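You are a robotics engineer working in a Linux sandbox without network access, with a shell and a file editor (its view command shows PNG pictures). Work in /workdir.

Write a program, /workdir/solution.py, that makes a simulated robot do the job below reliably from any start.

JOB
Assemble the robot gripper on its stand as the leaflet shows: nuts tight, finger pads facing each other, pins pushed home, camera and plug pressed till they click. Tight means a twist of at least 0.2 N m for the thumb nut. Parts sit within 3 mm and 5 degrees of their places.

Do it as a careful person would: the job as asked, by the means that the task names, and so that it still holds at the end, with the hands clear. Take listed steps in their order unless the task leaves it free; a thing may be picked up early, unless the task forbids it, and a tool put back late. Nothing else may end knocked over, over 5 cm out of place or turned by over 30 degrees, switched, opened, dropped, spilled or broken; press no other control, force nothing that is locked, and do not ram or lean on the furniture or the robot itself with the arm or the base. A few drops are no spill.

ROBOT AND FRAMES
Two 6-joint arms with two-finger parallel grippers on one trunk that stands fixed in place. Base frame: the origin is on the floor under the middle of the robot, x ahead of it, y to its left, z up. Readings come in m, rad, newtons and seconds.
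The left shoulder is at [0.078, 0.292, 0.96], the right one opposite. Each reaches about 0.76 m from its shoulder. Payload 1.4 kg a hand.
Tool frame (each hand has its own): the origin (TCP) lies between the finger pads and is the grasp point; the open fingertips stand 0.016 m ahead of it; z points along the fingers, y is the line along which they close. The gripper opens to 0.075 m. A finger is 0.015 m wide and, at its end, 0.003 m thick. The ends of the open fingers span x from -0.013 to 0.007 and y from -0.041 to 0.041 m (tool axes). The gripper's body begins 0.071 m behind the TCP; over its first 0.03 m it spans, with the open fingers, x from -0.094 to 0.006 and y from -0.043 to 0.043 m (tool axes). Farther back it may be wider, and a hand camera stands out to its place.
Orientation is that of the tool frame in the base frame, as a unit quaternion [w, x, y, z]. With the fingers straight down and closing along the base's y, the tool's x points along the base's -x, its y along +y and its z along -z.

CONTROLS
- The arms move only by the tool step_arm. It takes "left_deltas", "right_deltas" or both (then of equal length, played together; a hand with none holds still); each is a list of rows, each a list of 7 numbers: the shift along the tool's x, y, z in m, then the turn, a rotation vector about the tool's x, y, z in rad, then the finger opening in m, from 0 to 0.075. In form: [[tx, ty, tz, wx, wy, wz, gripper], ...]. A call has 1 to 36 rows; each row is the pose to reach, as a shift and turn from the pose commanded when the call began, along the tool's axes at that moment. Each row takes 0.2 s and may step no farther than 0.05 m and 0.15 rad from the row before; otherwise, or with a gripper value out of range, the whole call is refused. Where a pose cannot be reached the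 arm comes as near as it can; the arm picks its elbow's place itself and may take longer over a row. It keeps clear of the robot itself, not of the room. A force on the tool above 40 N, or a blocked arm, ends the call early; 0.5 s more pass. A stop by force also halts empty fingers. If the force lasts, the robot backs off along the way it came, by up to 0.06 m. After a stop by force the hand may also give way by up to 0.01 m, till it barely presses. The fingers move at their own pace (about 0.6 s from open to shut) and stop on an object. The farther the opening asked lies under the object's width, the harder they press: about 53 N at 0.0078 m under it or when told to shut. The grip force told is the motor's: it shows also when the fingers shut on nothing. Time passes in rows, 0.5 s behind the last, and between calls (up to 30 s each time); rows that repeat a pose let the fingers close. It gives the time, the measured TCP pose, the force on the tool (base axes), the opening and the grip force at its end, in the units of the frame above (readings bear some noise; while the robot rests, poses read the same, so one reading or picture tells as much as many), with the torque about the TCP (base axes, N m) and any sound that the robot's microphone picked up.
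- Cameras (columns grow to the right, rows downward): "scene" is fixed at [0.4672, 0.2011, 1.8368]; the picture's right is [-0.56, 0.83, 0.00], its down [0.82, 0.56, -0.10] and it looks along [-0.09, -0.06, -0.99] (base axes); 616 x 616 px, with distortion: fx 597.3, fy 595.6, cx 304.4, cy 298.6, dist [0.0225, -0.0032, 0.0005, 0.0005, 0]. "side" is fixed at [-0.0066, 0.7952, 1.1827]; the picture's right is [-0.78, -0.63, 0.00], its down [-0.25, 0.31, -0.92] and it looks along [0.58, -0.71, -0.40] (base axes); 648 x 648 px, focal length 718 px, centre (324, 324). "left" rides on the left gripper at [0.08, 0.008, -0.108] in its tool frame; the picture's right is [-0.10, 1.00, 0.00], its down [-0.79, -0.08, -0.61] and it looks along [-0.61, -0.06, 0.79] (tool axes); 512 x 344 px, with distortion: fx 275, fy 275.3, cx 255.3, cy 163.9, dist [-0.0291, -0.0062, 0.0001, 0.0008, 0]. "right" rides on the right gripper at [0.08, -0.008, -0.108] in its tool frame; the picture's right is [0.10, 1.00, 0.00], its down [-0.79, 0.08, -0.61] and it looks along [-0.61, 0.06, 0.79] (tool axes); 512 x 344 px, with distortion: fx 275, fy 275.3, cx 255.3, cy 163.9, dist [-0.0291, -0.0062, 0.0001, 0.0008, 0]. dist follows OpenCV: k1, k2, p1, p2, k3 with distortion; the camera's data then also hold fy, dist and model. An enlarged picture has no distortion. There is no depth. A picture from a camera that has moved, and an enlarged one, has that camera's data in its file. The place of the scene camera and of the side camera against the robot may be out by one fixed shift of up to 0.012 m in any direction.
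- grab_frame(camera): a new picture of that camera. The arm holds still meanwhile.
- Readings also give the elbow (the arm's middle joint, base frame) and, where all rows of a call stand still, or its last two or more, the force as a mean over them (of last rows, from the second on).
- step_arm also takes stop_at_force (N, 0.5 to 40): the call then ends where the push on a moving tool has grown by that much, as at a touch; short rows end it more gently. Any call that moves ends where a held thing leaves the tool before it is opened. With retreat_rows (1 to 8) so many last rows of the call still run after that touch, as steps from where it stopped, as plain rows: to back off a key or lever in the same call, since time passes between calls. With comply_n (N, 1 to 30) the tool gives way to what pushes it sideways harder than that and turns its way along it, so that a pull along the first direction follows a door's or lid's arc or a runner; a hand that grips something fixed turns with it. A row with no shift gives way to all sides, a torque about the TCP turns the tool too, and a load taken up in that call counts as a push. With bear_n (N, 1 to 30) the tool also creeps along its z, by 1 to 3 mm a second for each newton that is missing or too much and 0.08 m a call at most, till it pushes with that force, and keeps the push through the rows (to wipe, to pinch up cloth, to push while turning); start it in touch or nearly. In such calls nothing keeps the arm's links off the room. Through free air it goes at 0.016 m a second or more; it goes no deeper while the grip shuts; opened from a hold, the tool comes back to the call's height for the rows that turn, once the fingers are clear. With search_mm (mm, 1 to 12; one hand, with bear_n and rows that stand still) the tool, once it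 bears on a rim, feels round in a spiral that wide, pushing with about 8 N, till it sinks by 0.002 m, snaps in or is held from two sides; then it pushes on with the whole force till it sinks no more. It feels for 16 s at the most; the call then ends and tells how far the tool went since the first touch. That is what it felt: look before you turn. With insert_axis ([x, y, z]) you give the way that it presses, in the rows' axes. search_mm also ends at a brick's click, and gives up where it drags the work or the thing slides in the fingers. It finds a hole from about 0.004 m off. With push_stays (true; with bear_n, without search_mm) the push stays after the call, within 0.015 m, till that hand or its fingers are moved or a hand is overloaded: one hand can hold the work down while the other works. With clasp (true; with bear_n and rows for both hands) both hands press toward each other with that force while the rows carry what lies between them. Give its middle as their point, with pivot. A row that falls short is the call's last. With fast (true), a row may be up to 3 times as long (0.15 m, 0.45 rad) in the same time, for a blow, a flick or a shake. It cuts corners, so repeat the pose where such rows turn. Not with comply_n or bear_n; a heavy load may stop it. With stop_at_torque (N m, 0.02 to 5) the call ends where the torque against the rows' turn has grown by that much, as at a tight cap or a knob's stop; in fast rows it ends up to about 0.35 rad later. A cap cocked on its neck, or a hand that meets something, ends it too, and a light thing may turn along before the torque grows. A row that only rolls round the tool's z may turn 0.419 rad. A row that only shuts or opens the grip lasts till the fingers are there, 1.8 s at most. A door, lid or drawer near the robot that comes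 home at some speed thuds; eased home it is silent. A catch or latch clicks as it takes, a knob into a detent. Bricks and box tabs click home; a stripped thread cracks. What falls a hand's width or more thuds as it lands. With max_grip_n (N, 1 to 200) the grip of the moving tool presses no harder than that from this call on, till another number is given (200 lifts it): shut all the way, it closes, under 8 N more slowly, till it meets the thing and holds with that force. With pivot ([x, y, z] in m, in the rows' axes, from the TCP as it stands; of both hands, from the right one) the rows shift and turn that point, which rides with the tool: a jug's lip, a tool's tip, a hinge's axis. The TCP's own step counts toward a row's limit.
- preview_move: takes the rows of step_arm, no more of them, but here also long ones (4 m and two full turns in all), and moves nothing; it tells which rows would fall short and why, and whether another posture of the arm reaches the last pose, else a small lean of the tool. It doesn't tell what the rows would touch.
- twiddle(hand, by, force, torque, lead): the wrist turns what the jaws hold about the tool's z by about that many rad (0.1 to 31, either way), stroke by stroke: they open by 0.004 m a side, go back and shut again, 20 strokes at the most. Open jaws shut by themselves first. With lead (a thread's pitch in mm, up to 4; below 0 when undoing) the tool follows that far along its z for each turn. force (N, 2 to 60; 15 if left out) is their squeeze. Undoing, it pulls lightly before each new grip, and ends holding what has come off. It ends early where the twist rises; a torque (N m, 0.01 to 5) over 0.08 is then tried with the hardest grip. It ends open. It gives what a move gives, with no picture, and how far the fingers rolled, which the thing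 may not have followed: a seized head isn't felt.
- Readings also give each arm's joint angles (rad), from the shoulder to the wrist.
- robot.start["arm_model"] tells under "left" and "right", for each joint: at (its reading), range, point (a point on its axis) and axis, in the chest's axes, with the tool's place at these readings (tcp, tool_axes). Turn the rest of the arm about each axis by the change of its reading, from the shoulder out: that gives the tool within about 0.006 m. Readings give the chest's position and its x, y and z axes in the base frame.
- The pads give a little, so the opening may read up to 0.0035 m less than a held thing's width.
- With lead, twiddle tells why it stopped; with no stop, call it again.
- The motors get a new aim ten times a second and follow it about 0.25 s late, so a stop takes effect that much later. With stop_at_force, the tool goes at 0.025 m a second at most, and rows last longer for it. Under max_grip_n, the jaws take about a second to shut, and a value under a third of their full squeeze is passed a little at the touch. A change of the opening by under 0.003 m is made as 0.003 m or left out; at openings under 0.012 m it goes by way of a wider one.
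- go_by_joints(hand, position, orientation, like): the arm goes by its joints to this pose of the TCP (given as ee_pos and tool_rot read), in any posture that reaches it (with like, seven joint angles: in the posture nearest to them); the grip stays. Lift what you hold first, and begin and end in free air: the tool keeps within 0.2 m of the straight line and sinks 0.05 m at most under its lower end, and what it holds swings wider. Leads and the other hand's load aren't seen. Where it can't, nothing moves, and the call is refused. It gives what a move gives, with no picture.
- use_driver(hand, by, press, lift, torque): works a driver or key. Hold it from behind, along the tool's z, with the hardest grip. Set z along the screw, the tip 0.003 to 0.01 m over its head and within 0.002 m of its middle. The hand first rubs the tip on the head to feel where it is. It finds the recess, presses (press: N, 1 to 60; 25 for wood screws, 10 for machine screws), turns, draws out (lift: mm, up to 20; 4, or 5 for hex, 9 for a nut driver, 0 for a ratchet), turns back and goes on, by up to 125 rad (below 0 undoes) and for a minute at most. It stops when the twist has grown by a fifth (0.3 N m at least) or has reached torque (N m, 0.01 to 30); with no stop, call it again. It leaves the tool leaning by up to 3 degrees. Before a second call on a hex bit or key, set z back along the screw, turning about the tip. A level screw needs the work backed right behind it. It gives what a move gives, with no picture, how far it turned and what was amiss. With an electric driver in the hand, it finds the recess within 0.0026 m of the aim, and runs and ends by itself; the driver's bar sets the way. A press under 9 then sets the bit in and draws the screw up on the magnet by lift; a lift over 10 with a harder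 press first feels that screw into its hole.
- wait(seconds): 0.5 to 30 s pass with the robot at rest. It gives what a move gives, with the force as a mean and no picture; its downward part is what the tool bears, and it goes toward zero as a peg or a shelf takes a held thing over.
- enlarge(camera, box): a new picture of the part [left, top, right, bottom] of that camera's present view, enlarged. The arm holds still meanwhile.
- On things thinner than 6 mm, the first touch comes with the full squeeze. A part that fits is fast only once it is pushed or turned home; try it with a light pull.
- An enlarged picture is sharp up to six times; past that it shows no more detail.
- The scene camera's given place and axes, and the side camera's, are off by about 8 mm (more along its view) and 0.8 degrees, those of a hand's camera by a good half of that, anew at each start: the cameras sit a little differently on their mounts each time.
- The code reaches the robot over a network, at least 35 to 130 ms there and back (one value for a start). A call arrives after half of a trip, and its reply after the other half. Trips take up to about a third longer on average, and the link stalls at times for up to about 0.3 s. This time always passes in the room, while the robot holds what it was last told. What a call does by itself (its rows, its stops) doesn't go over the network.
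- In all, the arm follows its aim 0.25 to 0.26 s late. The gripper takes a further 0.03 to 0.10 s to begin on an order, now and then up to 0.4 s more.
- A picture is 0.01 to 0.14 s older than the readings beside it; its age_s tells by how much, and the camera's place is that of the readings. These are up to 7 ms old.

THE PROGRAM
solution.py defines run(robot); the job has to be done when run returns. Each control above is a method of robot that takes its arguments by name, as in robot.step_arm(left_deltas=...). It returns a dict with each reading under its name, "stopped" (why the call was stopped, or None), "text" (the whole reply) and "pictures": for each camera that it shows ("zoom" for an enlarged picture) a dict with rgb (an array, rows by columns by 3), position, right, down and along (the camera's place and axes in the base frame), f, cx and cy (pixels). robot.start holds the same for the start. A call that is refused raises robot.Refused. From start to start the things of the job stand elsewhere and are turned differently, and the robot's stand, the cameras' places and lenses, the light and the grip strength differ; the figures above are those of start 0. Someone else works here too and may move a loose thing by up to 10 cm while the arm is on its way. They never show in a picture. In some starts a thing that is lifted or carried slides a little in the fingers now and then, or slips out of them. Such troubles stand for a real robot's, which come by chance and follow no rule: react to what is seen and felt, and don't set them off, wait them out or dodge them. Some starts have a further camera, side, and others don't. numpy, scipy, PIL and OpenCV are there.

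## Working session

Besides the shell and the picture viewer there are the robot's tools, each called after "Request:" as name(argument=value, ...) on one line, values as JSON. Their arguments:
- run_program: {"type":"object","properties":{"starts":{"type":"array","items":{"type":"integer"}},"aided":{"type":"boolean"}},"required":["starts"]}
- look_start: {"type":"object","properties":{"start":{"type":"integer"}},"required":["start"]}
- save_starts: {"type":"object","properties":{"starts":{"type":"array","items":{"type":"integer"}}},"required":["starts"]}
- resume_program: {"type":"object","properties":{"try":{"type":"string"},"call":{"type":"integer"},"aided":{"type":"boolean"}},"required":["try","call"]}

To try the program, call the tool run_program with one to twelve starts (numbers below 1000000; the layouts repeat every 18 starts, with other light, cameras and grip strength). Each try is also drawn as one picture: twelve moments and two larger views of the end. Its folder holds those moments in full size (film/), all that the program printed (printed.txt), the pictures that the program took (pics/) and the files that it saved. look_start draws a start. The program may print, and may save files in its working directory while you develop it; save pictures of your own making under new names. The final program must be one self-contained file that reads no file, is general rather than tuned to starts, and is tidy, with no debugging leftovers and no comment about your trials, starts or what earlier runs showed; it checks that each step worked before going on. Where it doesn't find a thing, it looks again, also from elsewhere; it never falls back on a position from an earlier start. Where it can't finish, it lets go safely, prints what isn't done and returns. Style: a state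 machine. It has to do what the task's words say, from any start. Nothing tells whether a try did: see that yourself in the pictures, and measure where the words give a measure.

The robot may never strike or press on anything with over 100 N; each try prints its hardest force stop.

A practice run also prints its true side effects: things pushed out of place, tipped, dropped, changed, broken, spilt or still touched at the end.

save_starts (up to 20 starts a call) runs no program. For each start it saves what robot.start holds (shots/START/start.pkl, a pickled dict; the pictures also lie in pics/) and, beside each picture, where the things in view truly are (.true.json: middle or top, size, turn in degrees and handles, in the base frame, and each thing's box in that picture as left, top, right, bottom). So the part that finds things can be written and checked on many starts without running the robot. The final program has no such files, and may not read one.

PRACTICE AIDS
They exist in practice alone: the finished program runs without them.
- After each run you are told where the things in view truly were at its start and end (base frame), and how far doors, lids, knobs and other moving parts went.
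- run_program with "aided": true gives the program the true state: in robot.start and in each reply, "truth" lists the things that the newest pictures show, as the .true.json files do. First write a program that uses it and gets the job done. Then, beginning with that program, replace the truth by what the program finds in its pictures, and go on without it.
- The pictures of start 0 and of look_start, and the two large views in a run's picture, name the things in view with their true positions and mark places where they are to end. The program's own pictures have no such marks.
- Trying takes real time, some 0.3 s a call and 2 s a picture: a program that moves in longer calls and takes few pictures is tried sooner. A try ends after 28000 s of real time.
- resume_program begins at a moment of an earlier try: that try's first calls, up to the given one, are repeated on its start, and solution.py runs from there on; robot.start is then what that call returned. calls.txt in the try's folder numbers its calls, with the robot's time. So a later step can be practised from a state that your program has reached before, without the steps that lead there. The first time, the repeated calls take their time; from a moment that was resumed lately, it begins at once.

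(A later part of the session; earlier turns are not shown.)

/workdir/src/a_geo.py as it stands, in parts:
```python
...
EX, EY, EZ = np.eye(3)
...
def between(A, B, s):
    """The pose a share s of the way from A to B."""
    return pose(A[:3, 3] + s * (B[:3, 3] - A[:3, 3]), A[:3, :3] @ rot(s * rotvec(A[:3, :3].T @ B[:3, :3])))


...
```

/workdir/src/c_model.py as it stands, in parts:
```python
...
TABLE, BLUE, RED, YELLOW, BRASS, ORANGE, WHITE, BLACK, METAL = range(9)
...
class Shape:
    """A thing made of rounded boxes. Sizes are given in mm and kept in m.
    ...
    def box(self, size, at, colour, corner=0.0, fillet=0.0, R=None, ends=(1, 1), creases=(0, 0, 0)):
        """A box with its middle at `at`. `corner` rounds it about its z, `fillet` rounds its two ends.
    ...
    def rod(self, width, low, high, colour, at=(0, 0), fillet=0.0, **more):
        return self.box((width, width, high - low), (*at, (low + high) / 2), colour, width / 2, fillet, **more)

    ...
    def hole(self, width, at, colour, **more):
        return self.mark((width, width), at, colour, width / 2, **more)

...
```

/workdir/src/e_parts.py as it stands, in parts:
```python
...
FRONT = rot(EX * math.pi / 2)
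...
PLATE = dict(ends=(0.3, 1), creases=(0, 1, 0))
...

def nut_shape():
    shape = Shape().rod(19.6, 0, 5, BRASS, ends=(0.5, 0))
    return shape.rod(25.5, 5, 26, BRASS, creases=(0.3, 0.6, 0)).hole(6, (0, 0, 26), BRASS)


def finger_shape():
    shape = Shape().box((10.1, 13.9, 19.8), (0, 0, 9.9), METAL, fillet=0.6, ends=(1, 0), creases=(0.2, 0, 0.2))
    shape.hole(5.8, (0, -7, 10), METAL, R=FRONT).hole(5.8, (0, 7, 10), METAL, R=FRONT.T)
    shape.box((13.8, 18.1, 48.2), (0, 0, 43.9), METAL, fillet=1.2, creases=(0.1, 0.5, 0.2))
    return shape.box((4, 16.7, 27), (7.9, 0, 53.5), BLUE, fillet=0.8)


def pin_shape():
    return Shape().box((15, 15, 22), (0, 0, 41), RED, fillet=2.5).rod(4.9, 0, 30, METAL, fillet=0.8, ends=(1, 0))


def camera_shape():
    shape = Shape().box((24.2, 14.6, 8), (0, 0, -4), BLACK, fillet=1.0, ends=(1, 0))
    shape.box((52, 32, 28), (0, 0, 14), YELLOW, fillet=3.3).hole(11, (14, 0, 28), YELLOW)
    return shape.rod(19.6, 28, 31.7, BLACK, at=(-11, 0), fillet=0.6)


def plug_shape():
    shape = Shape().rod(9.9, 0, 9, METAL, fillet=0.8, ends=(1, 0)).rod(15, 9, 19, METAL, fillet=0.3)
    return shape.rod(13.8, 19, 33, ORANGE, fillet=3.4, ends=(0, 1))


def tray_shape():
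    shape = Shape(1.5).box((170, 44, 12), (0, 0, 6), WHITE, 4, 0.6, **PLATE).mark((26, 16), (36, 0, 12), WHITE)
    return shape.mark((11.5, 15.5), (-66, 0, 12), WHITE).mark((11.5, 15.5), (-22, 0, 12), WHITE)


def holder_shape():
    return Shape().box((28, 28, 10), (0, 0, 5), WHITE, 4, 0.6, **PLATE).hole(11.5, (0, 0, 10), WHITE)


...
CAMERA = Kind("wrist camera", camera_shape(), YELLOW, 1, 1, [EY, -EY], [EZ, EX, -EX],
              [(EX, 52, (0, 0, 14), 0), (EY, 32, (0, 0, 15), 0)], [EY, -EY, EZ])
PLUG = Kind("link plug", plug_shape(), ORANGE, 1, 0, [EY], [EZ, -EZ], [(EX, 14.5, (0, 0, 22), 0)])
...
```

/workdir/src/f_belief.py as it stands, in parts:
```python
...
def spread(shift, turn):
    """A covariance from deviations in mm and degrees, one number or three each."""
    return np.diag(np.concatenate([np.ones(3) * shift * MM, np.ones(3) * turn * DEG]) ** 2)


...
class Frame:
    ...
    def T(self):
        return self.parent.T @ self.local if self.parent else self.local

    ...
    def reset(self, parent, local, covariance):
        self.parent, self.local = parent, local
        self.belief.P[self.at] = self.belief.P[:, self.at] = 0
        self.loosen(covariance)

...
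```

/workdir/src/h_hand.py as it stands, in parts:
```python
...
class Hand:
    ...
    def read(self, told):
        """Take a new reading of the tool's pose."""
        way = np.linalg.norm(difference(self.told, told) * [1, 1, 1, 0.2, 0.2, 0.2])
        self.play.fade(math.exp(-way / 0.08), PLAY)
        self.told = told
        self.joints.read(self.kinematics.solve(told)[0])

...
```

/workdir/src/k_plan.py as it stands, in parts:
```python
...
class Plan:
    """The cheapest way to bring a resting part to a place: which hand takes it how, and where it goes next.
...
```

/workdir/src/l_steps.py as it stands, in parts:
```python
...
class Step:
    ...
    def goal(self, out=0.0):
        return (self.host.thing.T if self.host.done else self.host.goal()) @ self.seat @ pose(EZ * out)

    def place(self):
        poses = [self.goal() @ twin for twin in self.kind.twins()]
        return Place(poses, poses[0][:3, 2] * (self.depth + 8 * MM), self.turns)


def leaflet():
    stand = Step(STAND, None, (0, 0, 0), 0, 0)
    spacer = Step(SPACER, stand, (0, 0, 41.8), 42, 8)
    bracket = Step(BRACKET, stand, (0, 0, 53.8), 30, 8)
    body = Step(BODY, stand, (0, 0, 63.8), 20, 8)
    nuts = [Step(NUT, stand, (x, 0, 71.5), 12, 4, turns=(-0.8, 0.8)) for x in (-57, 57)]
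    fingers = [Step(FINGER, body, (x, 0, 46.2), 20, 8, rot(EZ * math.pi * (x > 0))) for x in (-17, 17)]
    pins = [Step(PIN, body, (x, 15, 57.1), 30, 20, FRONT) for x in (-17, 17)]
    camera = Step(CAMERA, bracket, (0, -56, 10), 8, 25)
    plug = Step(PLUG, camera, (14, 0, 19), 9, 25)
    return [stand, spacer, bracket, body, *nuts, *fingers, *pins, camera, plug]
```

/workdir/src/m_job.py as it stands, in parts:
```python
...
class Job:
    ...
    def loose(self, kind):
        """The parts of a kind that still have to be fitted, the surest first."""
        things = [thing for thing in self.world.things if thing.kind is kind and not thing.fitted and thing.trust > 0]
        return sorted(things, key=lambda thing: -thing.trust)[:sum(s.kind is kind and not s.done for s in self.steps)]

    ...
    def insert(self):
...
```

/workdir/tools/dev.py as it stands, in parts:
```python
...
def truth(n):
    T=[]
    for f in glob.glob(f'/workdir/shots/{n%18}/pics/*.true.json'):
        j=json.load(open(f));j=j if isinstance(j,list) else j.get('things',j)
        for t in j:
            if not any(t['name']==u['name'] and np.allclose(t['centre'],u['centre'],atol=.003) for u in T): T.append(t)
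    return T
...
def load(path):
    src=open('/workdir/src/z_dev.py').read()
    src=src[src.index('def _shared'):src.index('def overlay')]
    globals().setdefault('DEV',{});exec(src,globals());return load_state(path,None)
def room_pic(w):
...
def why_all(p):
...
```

```bash
cd /workdir; cat src/m_job.py src/z_dev.py; cat exp.py; ls tools; cat tools/build.sh tools/sh.sh tools/ed.py
```

```text
# ---------------------------------------------------------------- the job

class Job:
    def __init__(self, robot):
        self.robot, self.world = robot, World(robot)
        self.hand, self.steps = None, leaflet()

    def park(self, hand):
        folded = hand.folded(hand.q[0])
        corners = route(self.world, hand, folded, hand.asked)[0] if self.world.room else [hand.q, folded]
        hand.follow(hand.spaced(corners + [hand.parking]))

    def use(self, hand, toward):
        """Only one hand is over the bench at a time."""
        if self.hand is not hand:
            if self.hand:
                self.park(self.hand)
            self.hand = hand
            hand.follow(hand.spaced([hand.q, hand.folded(toward[0])]))

    def travel(self, hand, q, opening=None):
        self.use(hand, q)
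        corners, cost = route(self.world, hand, q, hand.asked)
        return hand.follow(hand.spaced(corners), opening)

    def search(self, eye):
        """Look for the things that are still missing, and keep a spare guess of each kind."""
        world = self.world
        for kinds in LOOKALIKES:
            missing = {kind: kind.count - sum(thing.kind is kind for thing in world.things) for kind in kinds}
            if max(missing.values()) > 0:
                for merit, kind, T in world.candidates(eye, kinds, 4 + 3 * sum(missing.values())):
                    if missing[kind] > 0 or missing[kind] == 0 and kind.count > 1 and merit > 0.38:
                        missing[kind] -= 1
                        world.add(eye, kind, T)

    def look_round(self, hand):
        """Learn all that a hand's camera shows from where it is."""
        world, eye = self.world, self.world.eyes[hand]
        world.take_bearings(eye)
        for thing in world.things:
            world.watch(eye, thing)
        world.room.see(world.picture(eye), eye.frame.T)
        world.things = [thing for thing in world.things if thing.trust > -0.25 or thing.fitted]

    def survey(self):
        world = self.world
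        for hand in world.hands:
            self.park(hand)
        _, _, T = world.candidates(world.scene, [STAND], 9)[0]
        T = STAND.resting(EZ, heading(T[:3, 0]) + math.pi * (T[0, 1] < 0), apply(T, STAND.middle))
        world.stand = Thing(world.belief, STAND, T, spread(0.05, 0.05))
        world.stand.fitted = True
        world.things.append(world.stand)
        self.steps[0].thing = world.stand
        world.watch(world.scene, world.stand)
        world.room = Room(T, world.picture(world.scene), world.scene.frame.T)
        self.search(world.scene)
        for hand in world.hands:
            ahead = heading(T[:3, 1])
            for along, back, turn in ((0.05, -0.06, -5), (-0.05, -0.04, -65), (0.22, -0.06, 45)):
                target = apply(T, [-hand.side * along, back, 0.02])
                self.travel(hand, view_posture(world, hand, target, 0.38, ahead + hand.side * turn * DEG))
                world.watch_jaws(hand)
                self.look_round(hand)
                self.search(world.eyes[hand])
        for thing in world.things:
            if thing.trust > 0.1 or thing.fitted:
                world.room.explain(thing.shape, thing.T)

    def settle(self, hand, goal, near=0.5 * MM, tries=4):
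        """Move on till the readings tell that the tool is at a pose; the joints' friction makes it fall short."""
        for _ in range(tries):
            if apart(hand.tool.T, goal) < near or hand.go(goal)["stopped"]:
                break

    def servo(self, hand, goal, things, near):
        """Look and move in turns till the tool is at goal(), which follows what is learnt."""
        for _ in range(4):
            merits = [self.world.watch(self.world.eyes[hand], thing) for thing in things]
            log('servo', off(hand.tool.T, goal()))
            if apart(hand.tool.T, goal()) < near:
                break
            self.settle(hand, goal(), near)
        return merits

    def neighbours(self, thing, count=2):
        """Well-known things next to one; seeing them too tells more exactly where a camera is."""
        others = [other for other in self.world.things if other is not thing and (other.trust > 0.2 or other.fitted)]
        return sorted(others, key=lambda other: np.linalg.norm(other.middle - thing.middle) - other.kind.radius)[:count]

    def widest(self, hand, thing, width, T, back):
        """The opening that keeps the jaws clearest of a part and of all else as they go in or out at a pose."""
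        poses = np.array([T @ pose(-EZ * s * back) for s in (0, 0.3, 0.6)])
        q = hand.reach(poses)[0]
        openings = np.minimum(width + np.array([5, 7, 11, 16, 22, 30]) * MM, OPEN)
        clear = [self.world.clearance(*hand.balls(q, o, at=poses), thing) for o in openings]
        room = [min(hard.min(), piles.min() + 5 * MM, 2 * top.min() + 9 * MM, (o - width) / 2)
                for (hard, piles, top), o in zip(clear, openings)]
        return openings[np.argmax(np.round(room, 4))]

    def loose(self, kind):
        """The parts of a kind that still have to be fitted, the surest first."""
        things = [thing for thing in self.world.things if thing.kind is kind and not thing.fitted and thing.trust > 0]
        return sorted(things, key=lambda thing: -thing.trust)[:sum(s.kind is kind and not s.done for s in self.steps)]

    def move_aside(self):
        """A plan to move a part that the growing assembly would hit or shut in, if there is one."""
        todo = [step for step in self.steps if not step.done]
        for k, step in enumerate(todo[1:], 1):
            ghosts = [Ghost(before.kind, before.goal()) for before in todo[:k]]
            for thing in self.loose(step.kind):
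                X = apply(thing.T, thing.shape.cloud)
                gap = min(ghost.shape.distance(apply(inv(ghost.T), X)).min() for ghost in ghosts)
                if gap < 0.08 and np.linalg.norm(thing.middle - thing.settled) > 0.01:
                    thing.settled = thing.middle
                    later = Plan(self.world, thing, step.place(), (), ghosts).total if gap > 0.01 else np.inf
                    if later > 8 and (plan := Plan(self.world, thing, step.place(), (), ghosts, True)).total < later - 1:
                        return plan

    # ---- the states; each returns the next

    def choose(self):
        self.step = next((step for step in self.steps if not step.done), None)
        if self.step is None:
            return None
        self.plan = self.move_aside() or min((Plan(self.world, thing, self.step.place()) for thing in self.loose(self.step.kind)),
                                             key=lambda plan: plan.total)
        log('PLAN', self.plan.thing.kind.name, self.plan.hand.name, f'{self.plan.total:.1f}', self.plan.final, 'take', (self.plan.start @ self.plan.grasp)[:3, 2], 'leave', (self.plan.end @ self.plan.grasp)[:3, 2], self.plan.end[:3, 3])
        return self.take

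    def take(self):
        world, plan, hand, thing = self.world, self.plan, self.plan.hand, self.plan.thing
        thing.shift_by(inv(thing.T) @ plan.start)

        def grasp(back):
            return thing.T @ plan.grasp @ pose(-EZ * back)

        self.travel(hand, hand.readings_for(grasp(plan.back + 0.005)), self.widest(hand, thing, plan.width, grasp(0), plan.back))
        world.take_bearings(world.eyes[hand])
        world.watch_jaws(hand)
        self.look(hand, thing, *self.neighbours(thing))
        self.servo(hand, lambda: grasp(plan.back - 5 * MM), [thing], 2 * MM)
        hand.go(grasp(3 * MM), step=0.008)
        self.servo(hand, lambda: grasp(0), [thing], 1.1 * MM)
        hand.grip(0, push=0)
        self.hold(hand, thing, plan.grasp)
        hand.go(shifted(EZ * 0.035, hand.tool.T), step=0.008)
        self.look(hand, thing)
        return self.insert if plan.final else self.set_down

    def set_down(self):
        plan, hand, thing = self.plan, self.plan.hand, self.plan.thing

        def over(height):
            return shifted(EZ * height, plan.end) @ inv(thing.local)

        self.travel(hand, hand.readings_for(over(0.03)))
        self.look(hand, thing, *self.neighbours(thing))
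        self.servo(hand, lambda: over(4 * MM), [thing], 1.5 * MM)
        hand.go(over(0), step=0.002, push=hand.pushing(-2 * EZ, thing.middle))
        hand.go(over(0), push=0)
        log('down', off(plan.end, thing.T))
        self.let_go()
        thing.reset(None, thing.kind.resting(plan.end[2, :3].round(), 0, thing.middle), spread(1, 1))
        T = shifted((thing.middle - apply(plan.end, thing.kind.middle)) * [1, 1, 0], plan.end)
        thing.reset(None, T, at_rest(thing.kind, T, 3, 5, 0.4, 0.5))
        self.look(hand, thing)
        return self.choose

    def let_go(self):
        plan, hand, thing = self.plan, self.plan.hand, self.plan.thing
        hand.grip(self.widest(hand, thing, plan.width, hand.tool.T, plan.back), push=0)
        thing.attach(None)
        hand.held = None
        hand.go(hand.tool.T @ pose(-EZ * plan.back), step=0.008)

    def insert(self):
        plan, step, hand, thing = self.plan, self.step, self.plan.hand, self.plan.thing
        thing.shift_by(inv(plan.end) @ step.goal())
        step.thing = thing
        hosts = [other.thing for other in self.steps if other.done and (other is step.host or other.kind.radius > 0.05)][::-1]

        def tool(out):
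            return step.goal(out) @ inv(thing.local)

        def push(force):
            return hand.pushing(-force * step.goal()[:3, 2], thing.T[:3, 3])

        self.travel(hand, hand.readings_for(tool(step.depth + 0.015)))
        self.look(hand, thing, *hosts)
        for _ in range(3):
            self.servo(hand, lambda: tool(step.depth + 3 * MM), [thing, step.host.thing], 0.6 * MM)
            if DEV.get('stop') is step.kind: return None
            hand.go(tool(step.depth - 6 * MM), step=0.002, push=0)
            hand.go(tool(step.depth - 6 * MM), push=push(2))
            log('at', off(step.goal(), thing.T))
            if difference(step.goal(), thing.T)[2] < step.depth - 3 * MM:
                break
        else:
            return None
        if step.kind is NUT:
            return self.screw
        hand.go(tool(0), step=0.004, push=0)
        log('at', off(step.goal(), thing.T))
        for force in (step.push / 2, step.push, 1):
            hand.go(tool(0), push=push(force))
            log('at', off(step.goal(), thing.T))
        self.look(hand, thing, *hosts)
        log('at', off(step.goal(), thing.T))
        return self.check

    def screw(self):
        step, hand, thing = self.step, self.plan.hand, self.plan.thing
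        grasp, height, (low, high), stops = inv(thing.local), THREAD, step.turns, 0

        def arc(end):
            begin = difference(step.goal(), hand.tool.T @ inv(grasp))[5]
            turns = np.linspace(begin, end, int(abs(end - begin) / 0.135) + 2)[1:]
            return np.array([hand.readings_for(step.goal(height) @ turned(EZ * a) @ grasp) for a in turns])

        hand.follow(arc(low), push=hand.pushing(-2 * EZ, thing.middle))
        for _ in range(36):
            back = arc(high)
            hand.follow(np.vstack([[hand.q] * 2, back, [back[-1]] * 2]), [self.plan.width + 0.011] * (len(back) + 2) + [0, 0], push=0)
            stopped = hand.follow(arc(low), push=0, stop_at_torque=TIGHT)["stopped"]
            turn = high - difference(step.goal(), hand.tool.T @ inv(grasp))[5]
            height = max(height - PITCH * turn / (2 * math.pi), 0)
            log('at stroke', round(turn / DEG), bool(stopped), off(step.goal(height), thing.T))
            stops = stops + 1 if stopped else 0
            if stops > 1:
                break
        return self.check

    def check(self):
        step, hand, thing = self.step, self.plan.hand, self.plan.thing
        self.let_go()
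        thing.reset(step.host.thing, step.seat, spread(0.4, 0.5))
        thing.fitted = True
        self.look(hand, step.host.thing, thing)
        log('seat', off(step.goal(), thing.T))
        return self.choose

    def look(self, hand, *things):
        return [self.world.watch(self.world.eyes[hand], thing) for thing in things]

    def hold(self, hand, thing, grasp):
        """The jaws have centred and squared the part."""
        d = difference(inv(thing.T) @ hand.tool.T, grasp)
        local = inv(nudge(grasp, -d * [1, 0, 1, 0, 1, 0]))
        A = adjoint(inv(local))
        thing.reset(hand.tool, local, A @ spread([1, 0.25, 1], [0.4, 2, 0.4]) @ A.T)
        hand.held = thing


# ================================================================ DEV
import os, pickle, time, sys, traceback, glob
np.set_printoptions(precision=3, suppress=True, linewidth=200)
LOG = open("log.txt", "w", buffering=1)
def log(*a): print(f"[{DEV['calls']}|{time.time()-DEV['t0']:.0f}]", *a, file=LOG)
DEV = {'calls': 0, 't0': time.time(), 'n': 0}
class Counting:
    def __init__(s, robot): s._r = robot
    def __getattr__(s, k):
        v = getattr(s._r, k)
        if k in ('start', 'Refused'): return v
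        def call(**kw):
            r = v(**kw); DEV['calls'] += 1
            if k not in ('enlarge', 'grab_frame'):
                h = 'left' if 'left_deltas' in kw or kw.get('hand') == 'left' else 'right'
                rows = kw.get(h + '_deltas')
                o = {a: b for a, b in kw.items() if not a.endswith('_deltas')}
                extra = [l for l in r['text'].split('\n') if not l.startswith(('left_', 'right_', 'time', 'chest'))]
                log('  ', k.replace('step_arm', 'mv'), h[0], len(rows or ()), (np.array(rows[-1]) * [1e3, 1e3, 1e3, 57.3, 57.3, 57.3, 1e3]).round(1) if rows else '', o or '', 'F', r.get(h + '_mean force', r[h + '_wrist_force']), 'M', r[h + '_wrist_torque'], 'o', round(r[h + '_opening'] * 1e3, 1), r[h + '_grasp_force'], 'STOP ' + str(r['stopped']) if r['stopped'] else '', ' '.join(l for l in extra if 'allow a turn' not in l and l != r['stopped'])[:300])
            return r
        return call
def _shared():
    d = {}
    for k, v in globals().items():
        if isinstance(v, Kind): d[k] = v; d[k + '.shape'] = v.shape
        elif isinstance(v, type) and v.__module__ == Kind.__module__: d[k] = v
    return d
def save_state(job, name):
    ids = {id(v): k for k, v in _shared().items()}; ids[id(job.robot)] = 'robot'
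    class P(pickle.Pickler):
        def persistent_id(s, o): return ids.get(id(o))
    w = job.world; room = w.room
    for e in [w.scene, *w.eyes.values()]: e.kept = []
    keep = room and (room.cells, room.voxels, room.maps)
    if room: room.cells = room.voxels = room.maps = None
    with open(f"ck_{DEV['calls']}_{name}.pkl", 'wb') as f: P(f).dump((DEV['calls'], job))
    if room: room.cells, room.voxels, room.maps = keep
def load_state(path, robot):
    d = _shared(); d['robot'] = robot
    class U(pickle.Unpickler):
        def persistent_load(s, k): return d[k]
    DEV['calls'], job = U(open(path, 'rb')).load()
    room = job.world.room
    if room: room.cells = room._grid(room.CELL, [1, 1, 0])[:, :, 0]; room.voxels = room._grid(room.VOXEL, [1, 1, 1])
    return job
def overlay(fit, name):
    pic, s = fit.picture, fit.sight
    im = (255 * (pic.raw / 255.) ** 0.8).astype(np.uint8)
    if len(s.X) and s.found is not None:
        for p, w, k in zip(s.project(fit.M)[0], s.misses(fit.M, 1.5)[1], s.kind):
            x, y = np.round(p).astype(int)
            if 0 <= x < im.shape[1] and 0 <= y < im.shape[0]: im[y:y + 2, x:x + 2] = ((0, 255, 0) if k != CREASE else (0, 255, 255)) if w > 0.3 else (255, 0, 255)
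    os.makedirs('ov', exist_ok=True); DEV['n'] += 1
    cv2.imwrite(f"ov/{DEV['n']:04d}_{DEV['calls']}_{name}.jpg", im[..., ::-1], [cv2.IMWRITE_JPEG_QUALITY, 92])
_fit = World.fit
def fit_logged(s, eye, frame, shape, blockers):
    M0 = frame.seen_from(eye.frame)[0]; sd = np.sqrt(np.diag(frame.doubt(eye.frame)))
    f = _fit(s, eye, frame, shape, blockers)
    name = frame.kind.name.split()[-1] + str(s.things.index(frame) if frame in s.things else '') if hasattr(frame, 'kind') else 'jaws'
    if f is not None:
        if DEV.get('rec') and name != 'jaws' and f.support > 0.25: pickle.dump((frame.kind.name, f.picture.raw, f.picture.f, f.picture.centre, f.picture.table, f.M, frame.doubt(eye.frame), blockers, eye.name, frame.parent is not None), open('fits.pkl', 'ab'))
        overlay(f, eye.name + '_' + name); d = difference(M0, f.M)
        log(f"  fit#{DEV['n']} {eye.name} {name} sup {f.support:.2f} like {f.likeness:.2f} shown {f.shown*1e3:.0f} sur {f.surprise:.0f} z{f.picture.f/eye.lens.f:.1f} d", (d * [1e3, 1e3, 1e3, 57.3, 57.3, 57.3]).round(1), f"sd {np.linalg.norm(sd[:3])*1e3:.1f} {np.linalg.norm(sd[3:])*57.3:.1f}")
    return f
World.fit = fit_logged
_cand = World.candidates
def cand_logged(s, eye, kinds, *a, **k):
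    out = _cand(s, eye, kinds, *a, **k)
    log('cand', eye.name, ' | '.join(f"{kd.name.split()[-1]} {m:.2f} {apply(T, kd.middle)[:2]}" for m, kd, T in out[:6]))
    return out
World.candidates = cand_logged
_send = Hand.send
def send_logged(s, aims, *a, **k):
    before = s.aim, s.q
    r = _send(s, aims, *a, **k)
    pickle.dump(dict(hand=s.name, before=before, aims=np.array(aims), q=s.q, sag=s.sag, W=np.r_[s.force @ s.told[:3, :3], 0, 0, 0], J=s.kinematics.jacobian(s.q), stop=r['stopped'], call=DEV['calls'], o=s.opening), open('moves.pkl', 'ab'))
    return r
Hand.send = send_logged
def off(A, B): return (difference(A, B) * [1e3, 1e3, 1e3, 57.3, 57.3, 57.3]).round(1)
def report(job):
    for t in job.world.things: log(t.kind.name, t.middle, f"yaw {heading(t.T[:3,0])/DEG:.1f} up", t.T[2, :3].round(2), f"trust {t.trust:.2f} label {t.label:.2f}")
    for h in job.world.hands: log(h.name, 'off', h.joints.errors[:6] / DEG, 'tool', difference(pose(), h.tool.local)[:3] / MM, 'cam', difference(h.mount, h.camera.local)[:3] / MM)
def drive(job, state, until=lambda job, state: False):
    while state and not until(job, state):
        if state.__name__ in ('choose', 'insert'): save_state(job, state.__name__)
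        log('STATE', state.__name__); state = state()
    save_state(job, 'end')
def resume(run, calls, robot):
    return load_state(glob.glob(f'/workdir/runs/{run:03d}_*/ck_{calls}_*')[0], robot)
def run(robot):
    robot = Counting(robot)
    try:
        exec(open('/workdir/exp.py').read(), {**globals(), 'robot': robot})
    except Exception:
        traceback.print_exc(file=LOG); print(traceback.format_exc()[-600:])
job=resume(17,350,robot);w=job.world
DEV['rec']=1
drive(job,job.insert)
ba.py
ba5.py
build.sh
cal1.py
cal2.py
cal3.py
carve.py
dev.py
dims0.py
e1.py
e2.py
e3.py
e4.py
ed.py
explore_base.py
fing.py
fing2.py
lay.py
lg.sh
mont.py
ov.py
sh.sh
show_z.py
t_col.py
t_col2.py
t_dims.py
t_find.py
t_fric.py
t_kin.py
t_kin2.py
t_over.py
t_plan.py
t_rec.py
#!/bin/bash
cd /workdir
if [ "$1" = final ]; then cat src/[a-y]_*.py > solution.py; else cat src/[a-z]_*.py > solution.py; fi
python3 -m py_compile solution.py && wc -l solution.py
#!/bin/bash
# sh.sh RUN [regex] : states and key lines
grep -E "${2:-PLAN|STATE| at |seat|down|STOP|Error|File|sound|click}" /workdir/runs/$(printf %03d $1)_*/log.txt | sed 's/  */ /g' | cut -c1-${3:-170}
def sub(f,a,b):
    f='/workdir/src/'+f;s=open(f).read(); assert s.count(a)>=1,(f,a); open(f,'w').write(s.replace(a,b,1))
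def between(f,a,b,new):
    f='/workdir/src/'+f;s=open(f).read(); i=s.index(a); j=s.index(b,i) if b else len(s); open(f,'w').write(s[:i]+new+s[j:])
```

```bash
cd /workdir; cat tools/dev.py tools/ov.py tools/t_plan.py tools/mont.py; ls runs runs/022_start0 | head -60; ls v | head -40; ls shots
```

```text
import pickle,sys,time,json,glob
sys.path.insert(0,'/workdir/tools')
from mont import mont
for _f in sorted(glob.glob('/workdir/src/[a-y]_*.py')): exec(compile(open(_f).read(),_f,'exec'))
np.set_printoptions(precision=3,suppress=True,linewidth=200)
def draw(pic,fits,scale=1,gamma=0.7):
    im=cv2.resize((255*(pic.raw/255.)**gamma).astype(np.uint8),None,fx=scale,fy=scale,interpolation=cv2.INTER_CUBIC)
    for f in fits:
        s,M=f.sight,f.M
        if not len(s.X): continue
        uv,n=s.project(M)
        w=s.misses(M,1.5)[1] if s.found is not None else np.ones(len(uv))
        for p,ww,k in zip(uv,w,s.kind):
            q=np.round((p+0.5)*scale-0.5).astype(int)
            if 0<=q[0]<im.shape[1]-1 and 0<=q[1]<im.shape[0]-1:
                im[q[1]:q[1]+2,q[0]:q[0]+2]=((0,255,0) if k!=CREASE else (0,255,255)) if ww>0.3 else (255,0,255)
    return im
class Fake:
    """scene camera from stored tiles"""
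    def __init__(s,n):
        s.start,s.z=pickle.load(open(f'/workdir/data/s{n}.pkl','rb'));s.full=s.z[0][3];s.count=0
        s.f=s.full['f']*4;s.c=np.array([s.full['cx'],s.full['cy']])*4+100;s.m=np.zeros((2664,2664,3),np.uint8)
        for e in s.z:
            if e[1]=='tile':
                p=e[3];k=s.f/p['f'];A=np.array([[k,0,s.c[0]-.5-k*(p['cx']-.5)],[0,k,s.c[1]-.5-k*(p['cy']-.5)]])
                cv2.warpAffine(cv2.copyMakeBorder(p['rgb'],6,6,6,6,cv2.BORDER_REPLICATE),A-np.array([[0,0,6*k],[0,0,6*k]]),(2664,2664),s.t(),cv2.INTER_CUBIC)
                w=cv2.warpAffine(np.full((628,628),255,np.uint8),A-np.array([[0,0,6*k],[0,0,6*k]]),(2664,2664))
                w2=cv2.warpAffine(np.full((616,616),255,np.uint8),A,(2664,2664))
                mk=((w==255)&(s.m.max(2)==0))|(w2==255);s.m[mk]=s._t[mk]
    def t(s):
        s._t=np.zeros_like(s.m);return s._t
    def grab_frame(s,camera): return {'pictures':{camera:s.full}}
    def enlarge(s,camera,box):
        s.count+=1
        k=616/(box[2]-box[0])/4;c=(np.array([s.full['cx'],s.full['cy']])-box[:2])*k*4
        A=np.array([[k,0,c[0]-.5-k*(s.c[0]-.5)],[0,k,c[1]-.5-k*(s.c[1]-.5)]])
        p={kk:s.full[kk] for kk in('position','right','down','along')};p.update(f=s.f*k,cx=c[0],cy=c[1],rgb=cv2.warpAffine(s.m,A,(616,616),flags=cv2.INTER_CUBIC))
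        return {'pictures':{'zoom':p}}
def truth(n):
    T=[]
    for f in glob.glob(f'/workdir/shots/{n%18}/pics/*.true.json'):
        j=json.load(open(f));j=j if isinstance(j,list) else j.get('things',j)
        for t in j:
            if not any(t['name']==u['name'] and np.allclose(t['centre'],u['centre'],atol=.003) for u in T): T.append(t)
    return T
import io
def load(path):
    src=open('/workdir/src/z_dev.py').read()
    src=src[src.index('def _shared'):src.index('def overlay')]
    globals().setdefault('DEV',{});exec(src,globals());return load_state(path,None)
def room_pic(w):
    r=w.room;r._build();tb,tp=r.maps;low,high=r.low,r.high
    h=((tp[:,:,:r.air.shape[2]]==0)*np.arange(1,r.air.shape[2]+1)).max(2)
    h=cv2.resize(h.astype(np.uint8),r.floor.shape[::-1],interpolation=cv2.INTER_NEAREST)
    im=np.zeros(r.floor.shape+(3,),np.uint8);im[r.floor]=(60,110,70);im[tb<=0]=(200,200,200)
    im[h>0]=cv2.applyColorMap((h*9).astype(np.uint8),cv2.COLORMAP_JET)[...,::-1][h>0]
    f=lambda X:((X[...,:2]-r.LOW[:2])/r.CELL).astype(int)
    for t in w.things:
        a=f(apply(inv(r.T)@t.T,t.shape.cloud)).clip(0,np.array(im.shape[:2])-1);im[a[:,0],a[:,1]]=(255,255,0) if t.trust>0.1 else (255,0,255)
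    a,b=f(low),f(high);cv2.rectangle(im,(int(a[1]),int(a[0])),(int(b[1]),int(b[0])),(255,255,255))
    return np.ascontiguousarray(im.transpose(1,0,2)[::-1])
def why(p,k):
    place,hand,grasp,T=p.entries[k];w=p.world;h=w.hands[hand];g=p.grasps
    poses=p.places[place].tool_poses(T,g.pose[grasp],g.back[grasp]);q,room=h.reach(poses)
    X,r=h.balls(q,g.width[grasp]+2*GAP,at=poses);c=w.clearance(X,r,p.thing)
    flat=X.reshape(-1,3);R=np.tile(r,len(X));who=[((t.shape.distance(apply(inv(t.T),flat))-R).min(),t.kind.name) for t in w.things if t is not p.thing]+[((w.room.distances(flat)[0]-R).min(),'room')]
    return f'   pl{place} {h.name} cost {p.cost[k]:.1f} g {g.cost[grasp]:.1f} z {poses[0,:3,2].round(2)} room {room.min():.2f} hard {c[0].min()*1e3:.1f} {min(who)[1]} pile {c[1].min()*1e3:.1f} top {c[2].min()*1e3:.1f}'
def why_all(p):
    for pl in (0,1):
        ids=np.array([k for k,e in enumerate(p.entries) if e[0]==pl],int)
        if len(ids):
            un=ids[~p.checked[ids]]
            for k in range(0,len(un),50): p._check(un[k:k+50])
            print('  n',len(ids),'ok',(p.cost[ids]<20).sum(),why(p,ids[p.cost[ids].argmin()]))
        else: print('  none',pl)
import sys,glob
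sys.path.insert(0,'/workdir/tools')
from mont import mont
d=sorted(glob.glob(f'/workdir/runs/{int(sys.argv[1]):03d}_*'))[0] if sys.argv[1].isdigit() else sys.argv[1]
fs=[glob.glob(f'{d}/ov/{int(n):04d}_*')[0] for n in sys.argv[4:]]
mont(fs,'/workdir/v/a.png',int(sys.argv[2]),float(sys.argv[3]),[f.split('/')[-1][:-4] for f in fs])
exec(open('tools/dev.py').read())
job=load(glob.glob(sys.argv[1])[0]);w=job.world
S=w.stand.T
def at(x,y,z,R=None): return S@pose(np.array([x,y,z])*MM,R)
goals={SPACER:[(at(0,0,41.8),EZ*.05,())],BRACKET:[(at(0,0,53.8),EZ*.04,())],BODY:[(at(0,0,63.8),EZ*.03,())],
 NUT:[(at(57,0,71.5),EZ*.02,(-.5,.5)),(at(-57,0,71.5),EZ*.02,(-.5,.5))],FINGER:[(at(-17,0,110),EZ*.03,()),(at(17,0,110,rot(EZ*math.pi)),EZ*.03,())],
 PIN:[(at(-17,15,121,FRONT),-S[:3,1]*.04,()),(at(17,15,121,FRONT),-S[:3,1]*.04,())],CAMERA:[(at(0,-56,63.8),EZ*.02,())],PLUG:[(at(14,-56,83),EZ*.02,())]}
for kind,gs in goals.items():
    ts=sorted([t for t in w.things if t.kind is kind and t.trust>0.1],key=lambda t:-t.trust)
    for t,(T,out,turns) in zip(ts,gs):
        t0=time.time();p=Plan(w,t,Place([T@x for x in kind.twins()],out,turns))
        s=f'{kind.name} {t.middle[:2]} {time.time()-t0:.1f}s total {p.total:.1f}'
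        if p.total<1e3:
            A=p.start@p.grasp;B=p.end@p.grasp
            s+=f' {p.hand.name} final {p.final} w {p.width*1e3:.0f} take z {A[:3,2].round(2)} y {A[:3,1].round(2)} leave z {B[:3,2].round(2)} y {B[:3,1].round(2)} G {p.grasp[:3,3]*1e3}'
        print(s);len(sys.argv)>2 and why_all(p);t.reset(None,T,spread(.1,.1));t.fitted=True
import sys
from PIL import Image, ImageDraw
def mont(files,out,cols=3,scale=1.0,labels=None):
    ims=[Image.open(f).convert('RGB') if isinstance(f,str) else Image.fromarray(f) for f in files]
    ims=[i.resize((int(i.width*scale),int(i.height*scale)),Image.LANCZOS) for i in ims]
    w=max(i.width for i in ims);h=max(i.height for i in ims)
    rows=(len(ims)+cols-1)//cols
    M=Image.new('RGB',(w*cols,h*rows))
    d=ImageDraw.Draw(M)
    for k,i in enumerate(ims):
        M.paste(i,((k%cols)*w,(k//cols)*h))
        l=labels[k] if labels else (files[k][-30:] if isinstance(files[k],str) else str(k))
        d.text(((k%cols)*w+3,(k//cols)*h+3),l,fill=(255,255,0))
    M.save(out)
if __name__=='__main__':
    mont(sys.argv[4:],sys.argv[1],int(sys.argv[2]),float(sys.argv[3]))
runs:
002_start15
003_start0
004_start13
004_start5
005_start5
006_start5
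007_start5
008_start0
008_start1
008_start2
008_start3
008_start4
008_start5
008_start6
008_start7
008_start8
009_start1
009_start10
009_start11
009_start2
009_start3
009_start4
009_start6
009_start7
009_start9
010_start0
011_start0
011_start8
012_start0
013_start0
014_start0
015_start0
016_start0
017_start0
018_start0
019_start0
020_start0
021_start0
022_start0

runs/022_start0:
calls.txt
ck_350_insert.pkl
ck_430_choose.pkl
ck_455_insert.pkl
ck_530_choose.pkl
ck_546_insert.pkl
ck_574_choose.pkl
film
film.png
fits.pkl
log.txt
moves.pkl
ov
pics
printed.txt
solution.py
a.png
b.png
ba5.pkl
ba5_0.pkl
ba6.pkl
c.png
f1.txt
f2.txt
fing.pkl
0
1
10
11
12
13
14
15
16
17
2
3
4
5
6
7
8
9
```

View /workdir/start0/pics/000_scene.png

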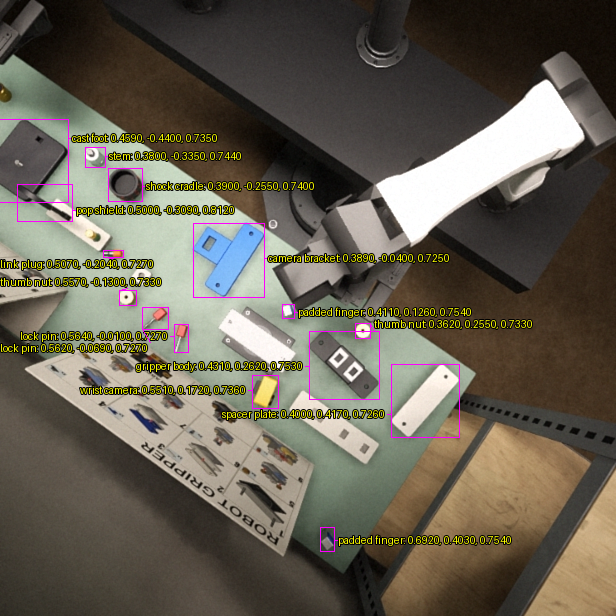

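```bash
cd /workdir; export OMP_NUM_THREADS=1 OPENBLAS_NUM_THREADS=1; python3 - <<'E'
exec(open('tools/dev.py').read())
for n in (0,1,9):
  for t in truth(n):
    if n==0 or t['name'] in('wrist camera','padded finger'): print(n,{k:v for k,v in t.items() if k not in('box',)})
E
cat runs/022_start0/printed.txt | head -40; cat tools/t_dims.py | head -70
```

```text
0 {'name': 'spacer plate', 'centre': [0.4, 0.417, 0.726], 'size': [0.14, 0.044, 0.012], 'yaw': -7.0, 'tilt': 0, 'foot_top_z': [0.72, 0.732]}
0 {'name': 'camera bracket', 'centre': [0.389, -0.04, 0.725], 'size': [0.14, 0.098, 0.01], 'yaw': 3.0, 'tilt': 0, 'foot_top_z': [0.72, 0.73]}
0 {'name': 'gripper body', 'centre': [0.431, 0.262, 0.753], 'size': [0.14, 0.044, 0.066], 'yaw': -99.0, 'tilt': 0, 'foot_top_z': [0.72, 0.786]}
0 {'name': 'padded finger', 'centre': [0.411, 0.126, 0.754], 'size': [0.017, 0.018, 0.068], 'yaw': 141.0, 'tilt': 0, 'foot_top_z': [0.72, 0.788]}
0 {'name': 'lock pin', 'centre': [0.564, -0.01, 0.727], 'size': [0.015, 0.015, 0.052], 'yaw': -71.0, 'tilt': 90, 'foot_top_z': [0.72, 0.735]}
0 {'name': 'padded finger', 'centre': [0.692, 0.403, 0.754], 'size': [0.017, 0.018, 0.068], 'yaw': 162.0, 'tilt': 0, 'foot_top_z': [0.72, 0.788]}
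0 {'name': 'lock pin', 'centre': [0.562, -0.069, 0.727], 'size': [0.015, 0.015, 0.052], 'yaw': -103.0, 'tilt': 90, 'foot_top_z': [0.72, 0.735]}
0 {'name': 'thumb nut', 'centre': [0.362, 0.255, 0.733], 'size': [0.026, 0.026, 0.026], 'yaw': -11.0, 'tilt': 0, 'foot_top_z': [0.72, 0.746]}
0 {'name': 'thumb nut', 'centre': [0.557, -0.13, 0.733], 'size': [0.026, 0.026, 0.026], 'yaw': 170.0, 'tilt': 0, 'foot_top_z': [0.72, 0.746]}
0 {'name': 'wrist camera', 'centre': [0.551, 0.172, 0.736], 'size': [0.052, 0.032, 0.04], 'yaw': -168.0, 'tilt': 90, 'foot_top_z': [0.72, 0.752]}
0 {'name': 'link plug', 'centre': [0.507, -0.204, 0.727], 'size': [0.015, 0.015, 0.033], 'yaw': 125.0, 'tilt': 90, 'foot_top_z': [0.72, 0.735]}
0 {'name': 'stem', 'centre': [0.38, -0.335, 0.744], 'size': [0.026, 0.026, 0.048], 'yaw': -90.0, 'tilt': 0, 'foot_top_z': [0.72, 0.768]}
0 {'name': 'pop shield', 'centre': [0.5, -0.309, 0.812], 'size': [0.06, 0.01, 0.176], 'yaw': -90.0, 'tilt': 0, 'foot_top_z': [0.724, 0.9]}
0 {'name': 'cast foot', 'centre': [0.459, -0.44, 0.735], 'size': [0.104, 0.127, 0.03], 'yaw': -90.0, 'tilt': 0, 'foot_top_z': [0.72, 0.75]}
0 {'name': 'shock cradle', 'centre': [0.39, -0.255, 0.74], 'size': [0.054, 0.054, 0.041], 'yaw': -90.0, 'tilt': 0, 'foot_top_z': [0.72, 0.761]}
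0 {'name': 'microphone body', 'centre': [0.385, -0.645, 0.755], 'size': [0.042, 0.042, 0.071], 'yaw': -90.0, 'tilt': 0, 'foot_top_z': [0.72, 0.791]}
1 {'name': 'padded finger', 'centre': [0.585, 0.045, 0.754], 'size': [0.017, 0.018, 0.068], 'yaw': 5.0, 'tilt': 0, 'foot_top_z': [0.72, 0.788]}
1 {'name': 'padded finger', 'centre': [0.359, 0.312, 0.754], 'size': [0.017, 0.018, 0.068], 'yaw': -7.0, 'tilt': 0, 'foot_top_z': [0.72, 0.788]}
1 {'name': 'wrist camera', 'centre': [0.536, 0.078, 0.738], 'size': [0.052, 0.032, 0.04], 'yaw': -70.0, 'tilt': 74, 'foot_top_z': [0.718, 0.759]}
9 {'name': 'padded finger', 'centre': [0.448, -0.028, 0.754], 'size': [0.017, 0.018, 0.068], 'yaw': 76.0, 'tilt': 0, 'foot_top_z': [0.72, 0.788]}
9 {'name': 'padded finger', 'centre': [0.517, -0.153, 0.76], 'size': [0.017, 0.018, 0.068], 'yaw': 45.0, 'tilt': 0, 'foot_top_z': [0.726, 0.794]}
9 {'name': 'wrist camera', 'centre': [0.721, 0.109, 0.736], 'size': [0.052, 0.032, 0.04], 'yaw': 55.0, 'tilt': 90, 'foot_top_z': [0.72, 0.752]}
^^^^^^^^^^^^^^^^^^^^^^^^^^^^^^^
  File "<string>", line 3, in <module>
  File "solution.py", line 2176, in drive
    log('STATE', state.__name__); state = state()
                                          ~~~~~^^
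  File "solution.py", line 1964, in choose
    log('PLAN', self.plan.thing.kind.name, self.plan.hand.name, f'{self.plan.total:.1f}', self.plan.final, 'take', (self.plan.start @ self.plan.grasp)[:3, 2], 'leave', (self.plan.end @ self.plan.grasp)[:3, 2], self.plan.end[:3, 3])
                                           ^^^^^^^^^^^^^^
AttributeError: 'Plan' object has no attribute 'hand'

exec(open('tools/dev.py').read())
def recs(name,runs,most=14):
    o=[]
    for r in runs:
        for f in glob.glob(f'runs/{r:03d}_*/fits.pkl'):
            f=open(f,'rb')
            while True:
                try: e=pickle.load(f)
                except EOFError: break
                if e[0]==name: o.append(e)
    o=[o[int(k)] for k in np.linspace(0,len(o)-1,min(most,len(o)))];out=[]
    for _,raw,f,c,table,M,S,bl,eye,held in o:
        p=Picture(dict(rgb=raw,f=f,cx=c[0]+.5,cy=c[1]+.5,right=EX,down=EY,along=EZ,position=(0,0,0)));p.table=table
        out.append([p,M,S+spread(.25,.2),bl])
    return out
def tune(R,make,P,free,steps=(0.4,0.2)):
    def score(P):
        sh=make(**P);s=[]
        for p,M,S,bl in R:
            f=Fit(p,sh,M,S,bl);s.append(f.sight.support(f.M,max(1.2,.2*MM*f.sight.scale)) if f.shown else 0)
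        return np.mean(s)
    best=score(P);print('start',round(best,3))
    for st in steps:
        for k in free:
            for d in (st,-st):
                moved_=False
                while True:
                    Q={**P,k:round(P[k]+d,2)}
                    if Q[k]<0 and P[k]>=0 or (s:=score(Q))<=best+0.001: break
                    P,best,moved_=Q,s,True
                if moved_: break
    print(round(best,3),P)
def cam(a,b,c,r,fl,h,hx,l,lx,lz,lf,fa,fb,fc):
    shape = Shape().box((fa, fb, fc), (0, 0, -fc/2), BLACK, fillet=1.0, ends=(1, 0))
    shape.box((a, b, c), (0, 0, c/2), YELLOW, r, fl).hole(h, (hx, 0, c), YELLOW)
    return shape.rod(l, c, lz, BLACK, at=(lx, 0), fillet=lf)
def nut(a,b,c,d,fl,h):
    shape = Shape().rod(a, 0, b, BRASS, ends=(0.5, 0))
    return shape.rod(c, b, d, BRASS,fillet=fl, ends=(.5,1),creases=(0, 0.6, 0)).hole(h, (0, 0, d), BRASS)
def plug(a,b,c,d,e,f,g):
    shape = Shape().rod(a, 0, b, METAL, fillet=0.8, ends=(1, 0)).rod(c, b, d, METAL, fillet=0.3)
    return shape.rod(e, d, f, ORANGE, fillet=g, ends=(0, 1))
def holder(a,c,r,f,h): return Shape().box((a, a, c), (0, 0, c/2), WHITE, r, f, **PLATE).hole(h, (0, 0, c), WHITE)
def finger(ta,tb,tc,a,b,top,fl,px,pb,pz,ph,pf,h,hz):
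    shape = Shape().box((ta, tb, tc), (0, 0, tc/2), METAL, fillet=0.6, ends=(1, 0), creases=(0.2, 0, 0.2))
    shape.hole(h, (0, -tb/2, hz), METAL, R=FRONT).hole(h, (0, tb/2, hz), METAL, R=FRONT.T)
    shape.box((a, b, top-tc), (0, 0, (top+tc)/2), METAL, fillet=fl, creases=(0.1, 0.5, 0.2))
    return shape.box((4, pb, ph), (px, 0, pz), BLUE, fillet=pf)
def pin(a,c,top,r,f,s): return Shape().box((a, a, top-c), (0, 0, (top+c)/2), RED, r, f).rod(s, 0, c, METAL, fillet=0.8, ends=(1, 0))
runs=list(map(int,sys.argv[2:]))
J={'cam':('wrist camera',cam,dict(a=52,b=32,c=28,r=4,fl=1,h=12,hx=14,l=20,lx=-11,lz=32,lf=1,fa=24.2,fb=14.6,fc=8)),
'nut':('thumb nut',nut,dict(a=20,b=5,c=26,d=26,fl=0,h=6)),'plug':('link plug',plug,dict(a=9.9,b=9,c=15,d=19,e=13.8,f=33,g=3.4)),
'holder':('holder',holder,dict(a=28,c=10,r=4,f=.6,h=11.5)),'pin':('lock pin',pin,dict(a=15,c=30,top=52,r=2.5,f=2.5,s=4.9)),
'finger':('padded finger',finger,dict(ta=10.1,tb=13.9,tc=19.8,a=13.8,b=18.1,top=68,fl=1.2,px=7.9,pb=16.7,pz=53.5,ph=27,pf=.8,h=5.8,hz=10))}
for k in sys.argv[1].split(','):
    n,m,P=J[k];R=recs(n,runs);print(k,len(R));tune(R,m,P,list(P))
```

```bash
cd /workdir; export OMP_NUM_THREADS=1 OPENBLAS_NUM_THREADS=1; python3 - <<'E'
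import sys; sys.path.insert(0,'tools'); from ed import *
between('e_parts.py','def nut_shape','def tray_shape','''def nut_shape():
    shape = Shape().rod(20, 0, 5, BRASS, ends=(0.5, 0))
    return shape.rod(25.8, 5, 26, BRASS, ends=(0.5, 1), creases=(0, 0.6, 0)).hole(6.6, (0, 0, 26), BRASS)


def finger_shape():
    shape = Shape().box((9.8, 14, 20), (0, 0, 10), METAL, fillet=0.6, ends=(1, 0), creases=(0.2, 0, 0.2))
    shape.hole(5.8, (0, -7, 10), METAL, R=FRONT).hole(5.8, (0, 7, 10), METAL, R=FRONT.T)
    shape.box((13.8, 18.1, 48.4), (0, 0, 44.2), METAL, fillet=1.2, creases=(0.1, 0.5, 0.2))
    return shape.box((4, 16.3, 27), (7.9, 0, 53.5), BLUE, fillet=0.8)


def pin_shape():
    return Shape().box((15, 15, 22), (0, 0, 41), RED, fillet=2.5).rod(5, 0, 30, METAL, fillet=0.8, ends=(1, 0))


def camera_shape():
    shape = Shape().box((24.2, 14.2, 9), (0, 0, -4.5), BLACK, fillet=1.0, ends=(1, 0))
    shape.box((52.1, 32.1, 26), (0, 0, 13), YELLOW, 4, 1.2).hole(12.2, (14, 0, 26), YELLOW)
    return shape.rod(20, 26, 30.8, BLACK, at=(-11, 0), fillet=0.6)


def plug_shape():
    shape = Shape().rod(9.9, 0, 8.5, METAL, fillet=0.8, ends=(1, 0)).rod(14.8, 8.5, 19.4, METAL, fillet=0.3)
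    return shape.rod(14.2, 19.4, 32.9, ORANGE, fillet=3.2, ends=(0, 1))


''')
sub('e_parts.py','WHITE, 4, 0.6, **PLATE).hole(11.5, (0, 0, 10), WHITE)','WHITE, 4, **PLATE).hole(10.7, (0, 0, 10), WHITE)')
sub('e_parts.py','[(EX, 52, (0, 0, 14), 0), (EY, 32, (0, 0, 15), 0)]','[(EX, 52, (0, 0, 13), 0), (EY, 32, (0, 0, 14), 0)]')
sub('l_steps.py','(0, -56, 10), 8, 25','(0, -56, 10), 9, 25')
sub('l_steps.py','(14, 0, 19), 9, 25','(14, 0, 17.5), 8.5, 25')
E
tools/build.sh; python3 - <<'E'
exec(open('tools/dev.py').read())
job=load(glob.glob('runs/022_start0/ck_574*')[0]);w=job.world
for t in w.things: print(t.kind.name,t.middle,t.T[2,:3],round(t.trust,2),t.fitted)
from PIL import Image
Image.fromarray(room_pic(w)).save('v/a.png')
for k in range(7,12):
    s=job.steps[k]
    for t in job.loose(s.kind):
        t0=time.time();p=Plan(w,t,s.place());print(s.kind.name,t.middle,p.total,round(time.time()-t0,1))
        if p.total<100: print('   ',p.hand.name,p.final,(p.start@p.grasp)[:3,2],(p.end@p.grasp)[:3,2],p.width)
        else: why_all(p)
    t.reset(None,s.goal(),spread(.1,.1));t.fitted=True;s.thing=t
E
```

```text
2194 solution.py
stand [0.483 0.11  0.762] [ 0. -0.  1.] 6.38 True
camera bracket [0.456 0.11  0.779] [ 0.001 -0.001  1.   ] 9.09 True
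gripper body [0.483 0.11  0.817] [-0.002 -0.     1.   ] 6.73 True
tray [0.535 0.31  0.725] [0.002 0.016 1.   ] 1.02 False
spacer plate [0.483 0.11  0.768] [-0.004  0.     1.   ] 3.93 True
wrist camera [0.333 0.174 0.736] [-0.001  1.    -0.002] 1.79 False
lock pin [ 0.559 -0.072  0.727] [-0.003  1.     0.003] 1.63 False
lock pin [ 0.561 -0.012  0.727] [-0.004  1.     0.003] 1.52 False
holder [ 0.505 -0.137  0.726] [ 0.011 -0.004  1.   ] -0.06 False
thumb nut [ 0.37  -0.552  0.733] [ 0.003 -0.002  1.   ] -0.06 False
thumb nut [0.484 0.167 0.804] [ 0. -0.  1.] 1.52 True
thumb nut [0.483 0.053 0.805] [-0.     0.003  1.   ] 1.54 True
link plug [ 0.501 -0.206  0.727] [ 0.     1.    -0.002] 0.63 False
padded finger [0.483 0.125 0.864] [0.001 0.    1.   ] 6.97 True
padded finger [0.695 0.401 0.755] [-0.008 -0.013  1.   ] 0.03 False
padded finger [0.695 0.401 0.755] 11.122444660227991 0.7
    left True [ 0.649 -0.016 -0.761] [-0.009 -0.641 -0.767] 0.018000000000000002
lock pin [ 0.559 -0.072  0.727] 13.00732030629526 0.4
    right True [ 0.594 -0.24  -0.768] [ 0.643 -0.007 -0.766] 0.015
lock pin [ 0.561 -0.012  0.727] 3.438171200476558 0.1
    right True [ 0.606  0.207 -0.768] [ 0.643 -0.007 -0.766] 0.015
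lock pin [ 0.559 -0.072  0.727] 13.007320306295256 0.3
    right True [ 0.594 -0.24  -0.768] [ 0.643 -0.007 -0.766] 0.015
wrist camera [0.333 0.174 0.736] 5.500145286986786 1.3
    left False [-0.006 -0.767 -0.641] [ 0.     0.643 -0.766] 0.052000000000000005
link plug [ 0.501 -0.206  0.727] 15.903118620564648 1.2
    right True [ 0.099 -0.146 -0.984] [ 0.707  0.685 -0.175] 0.0145
```

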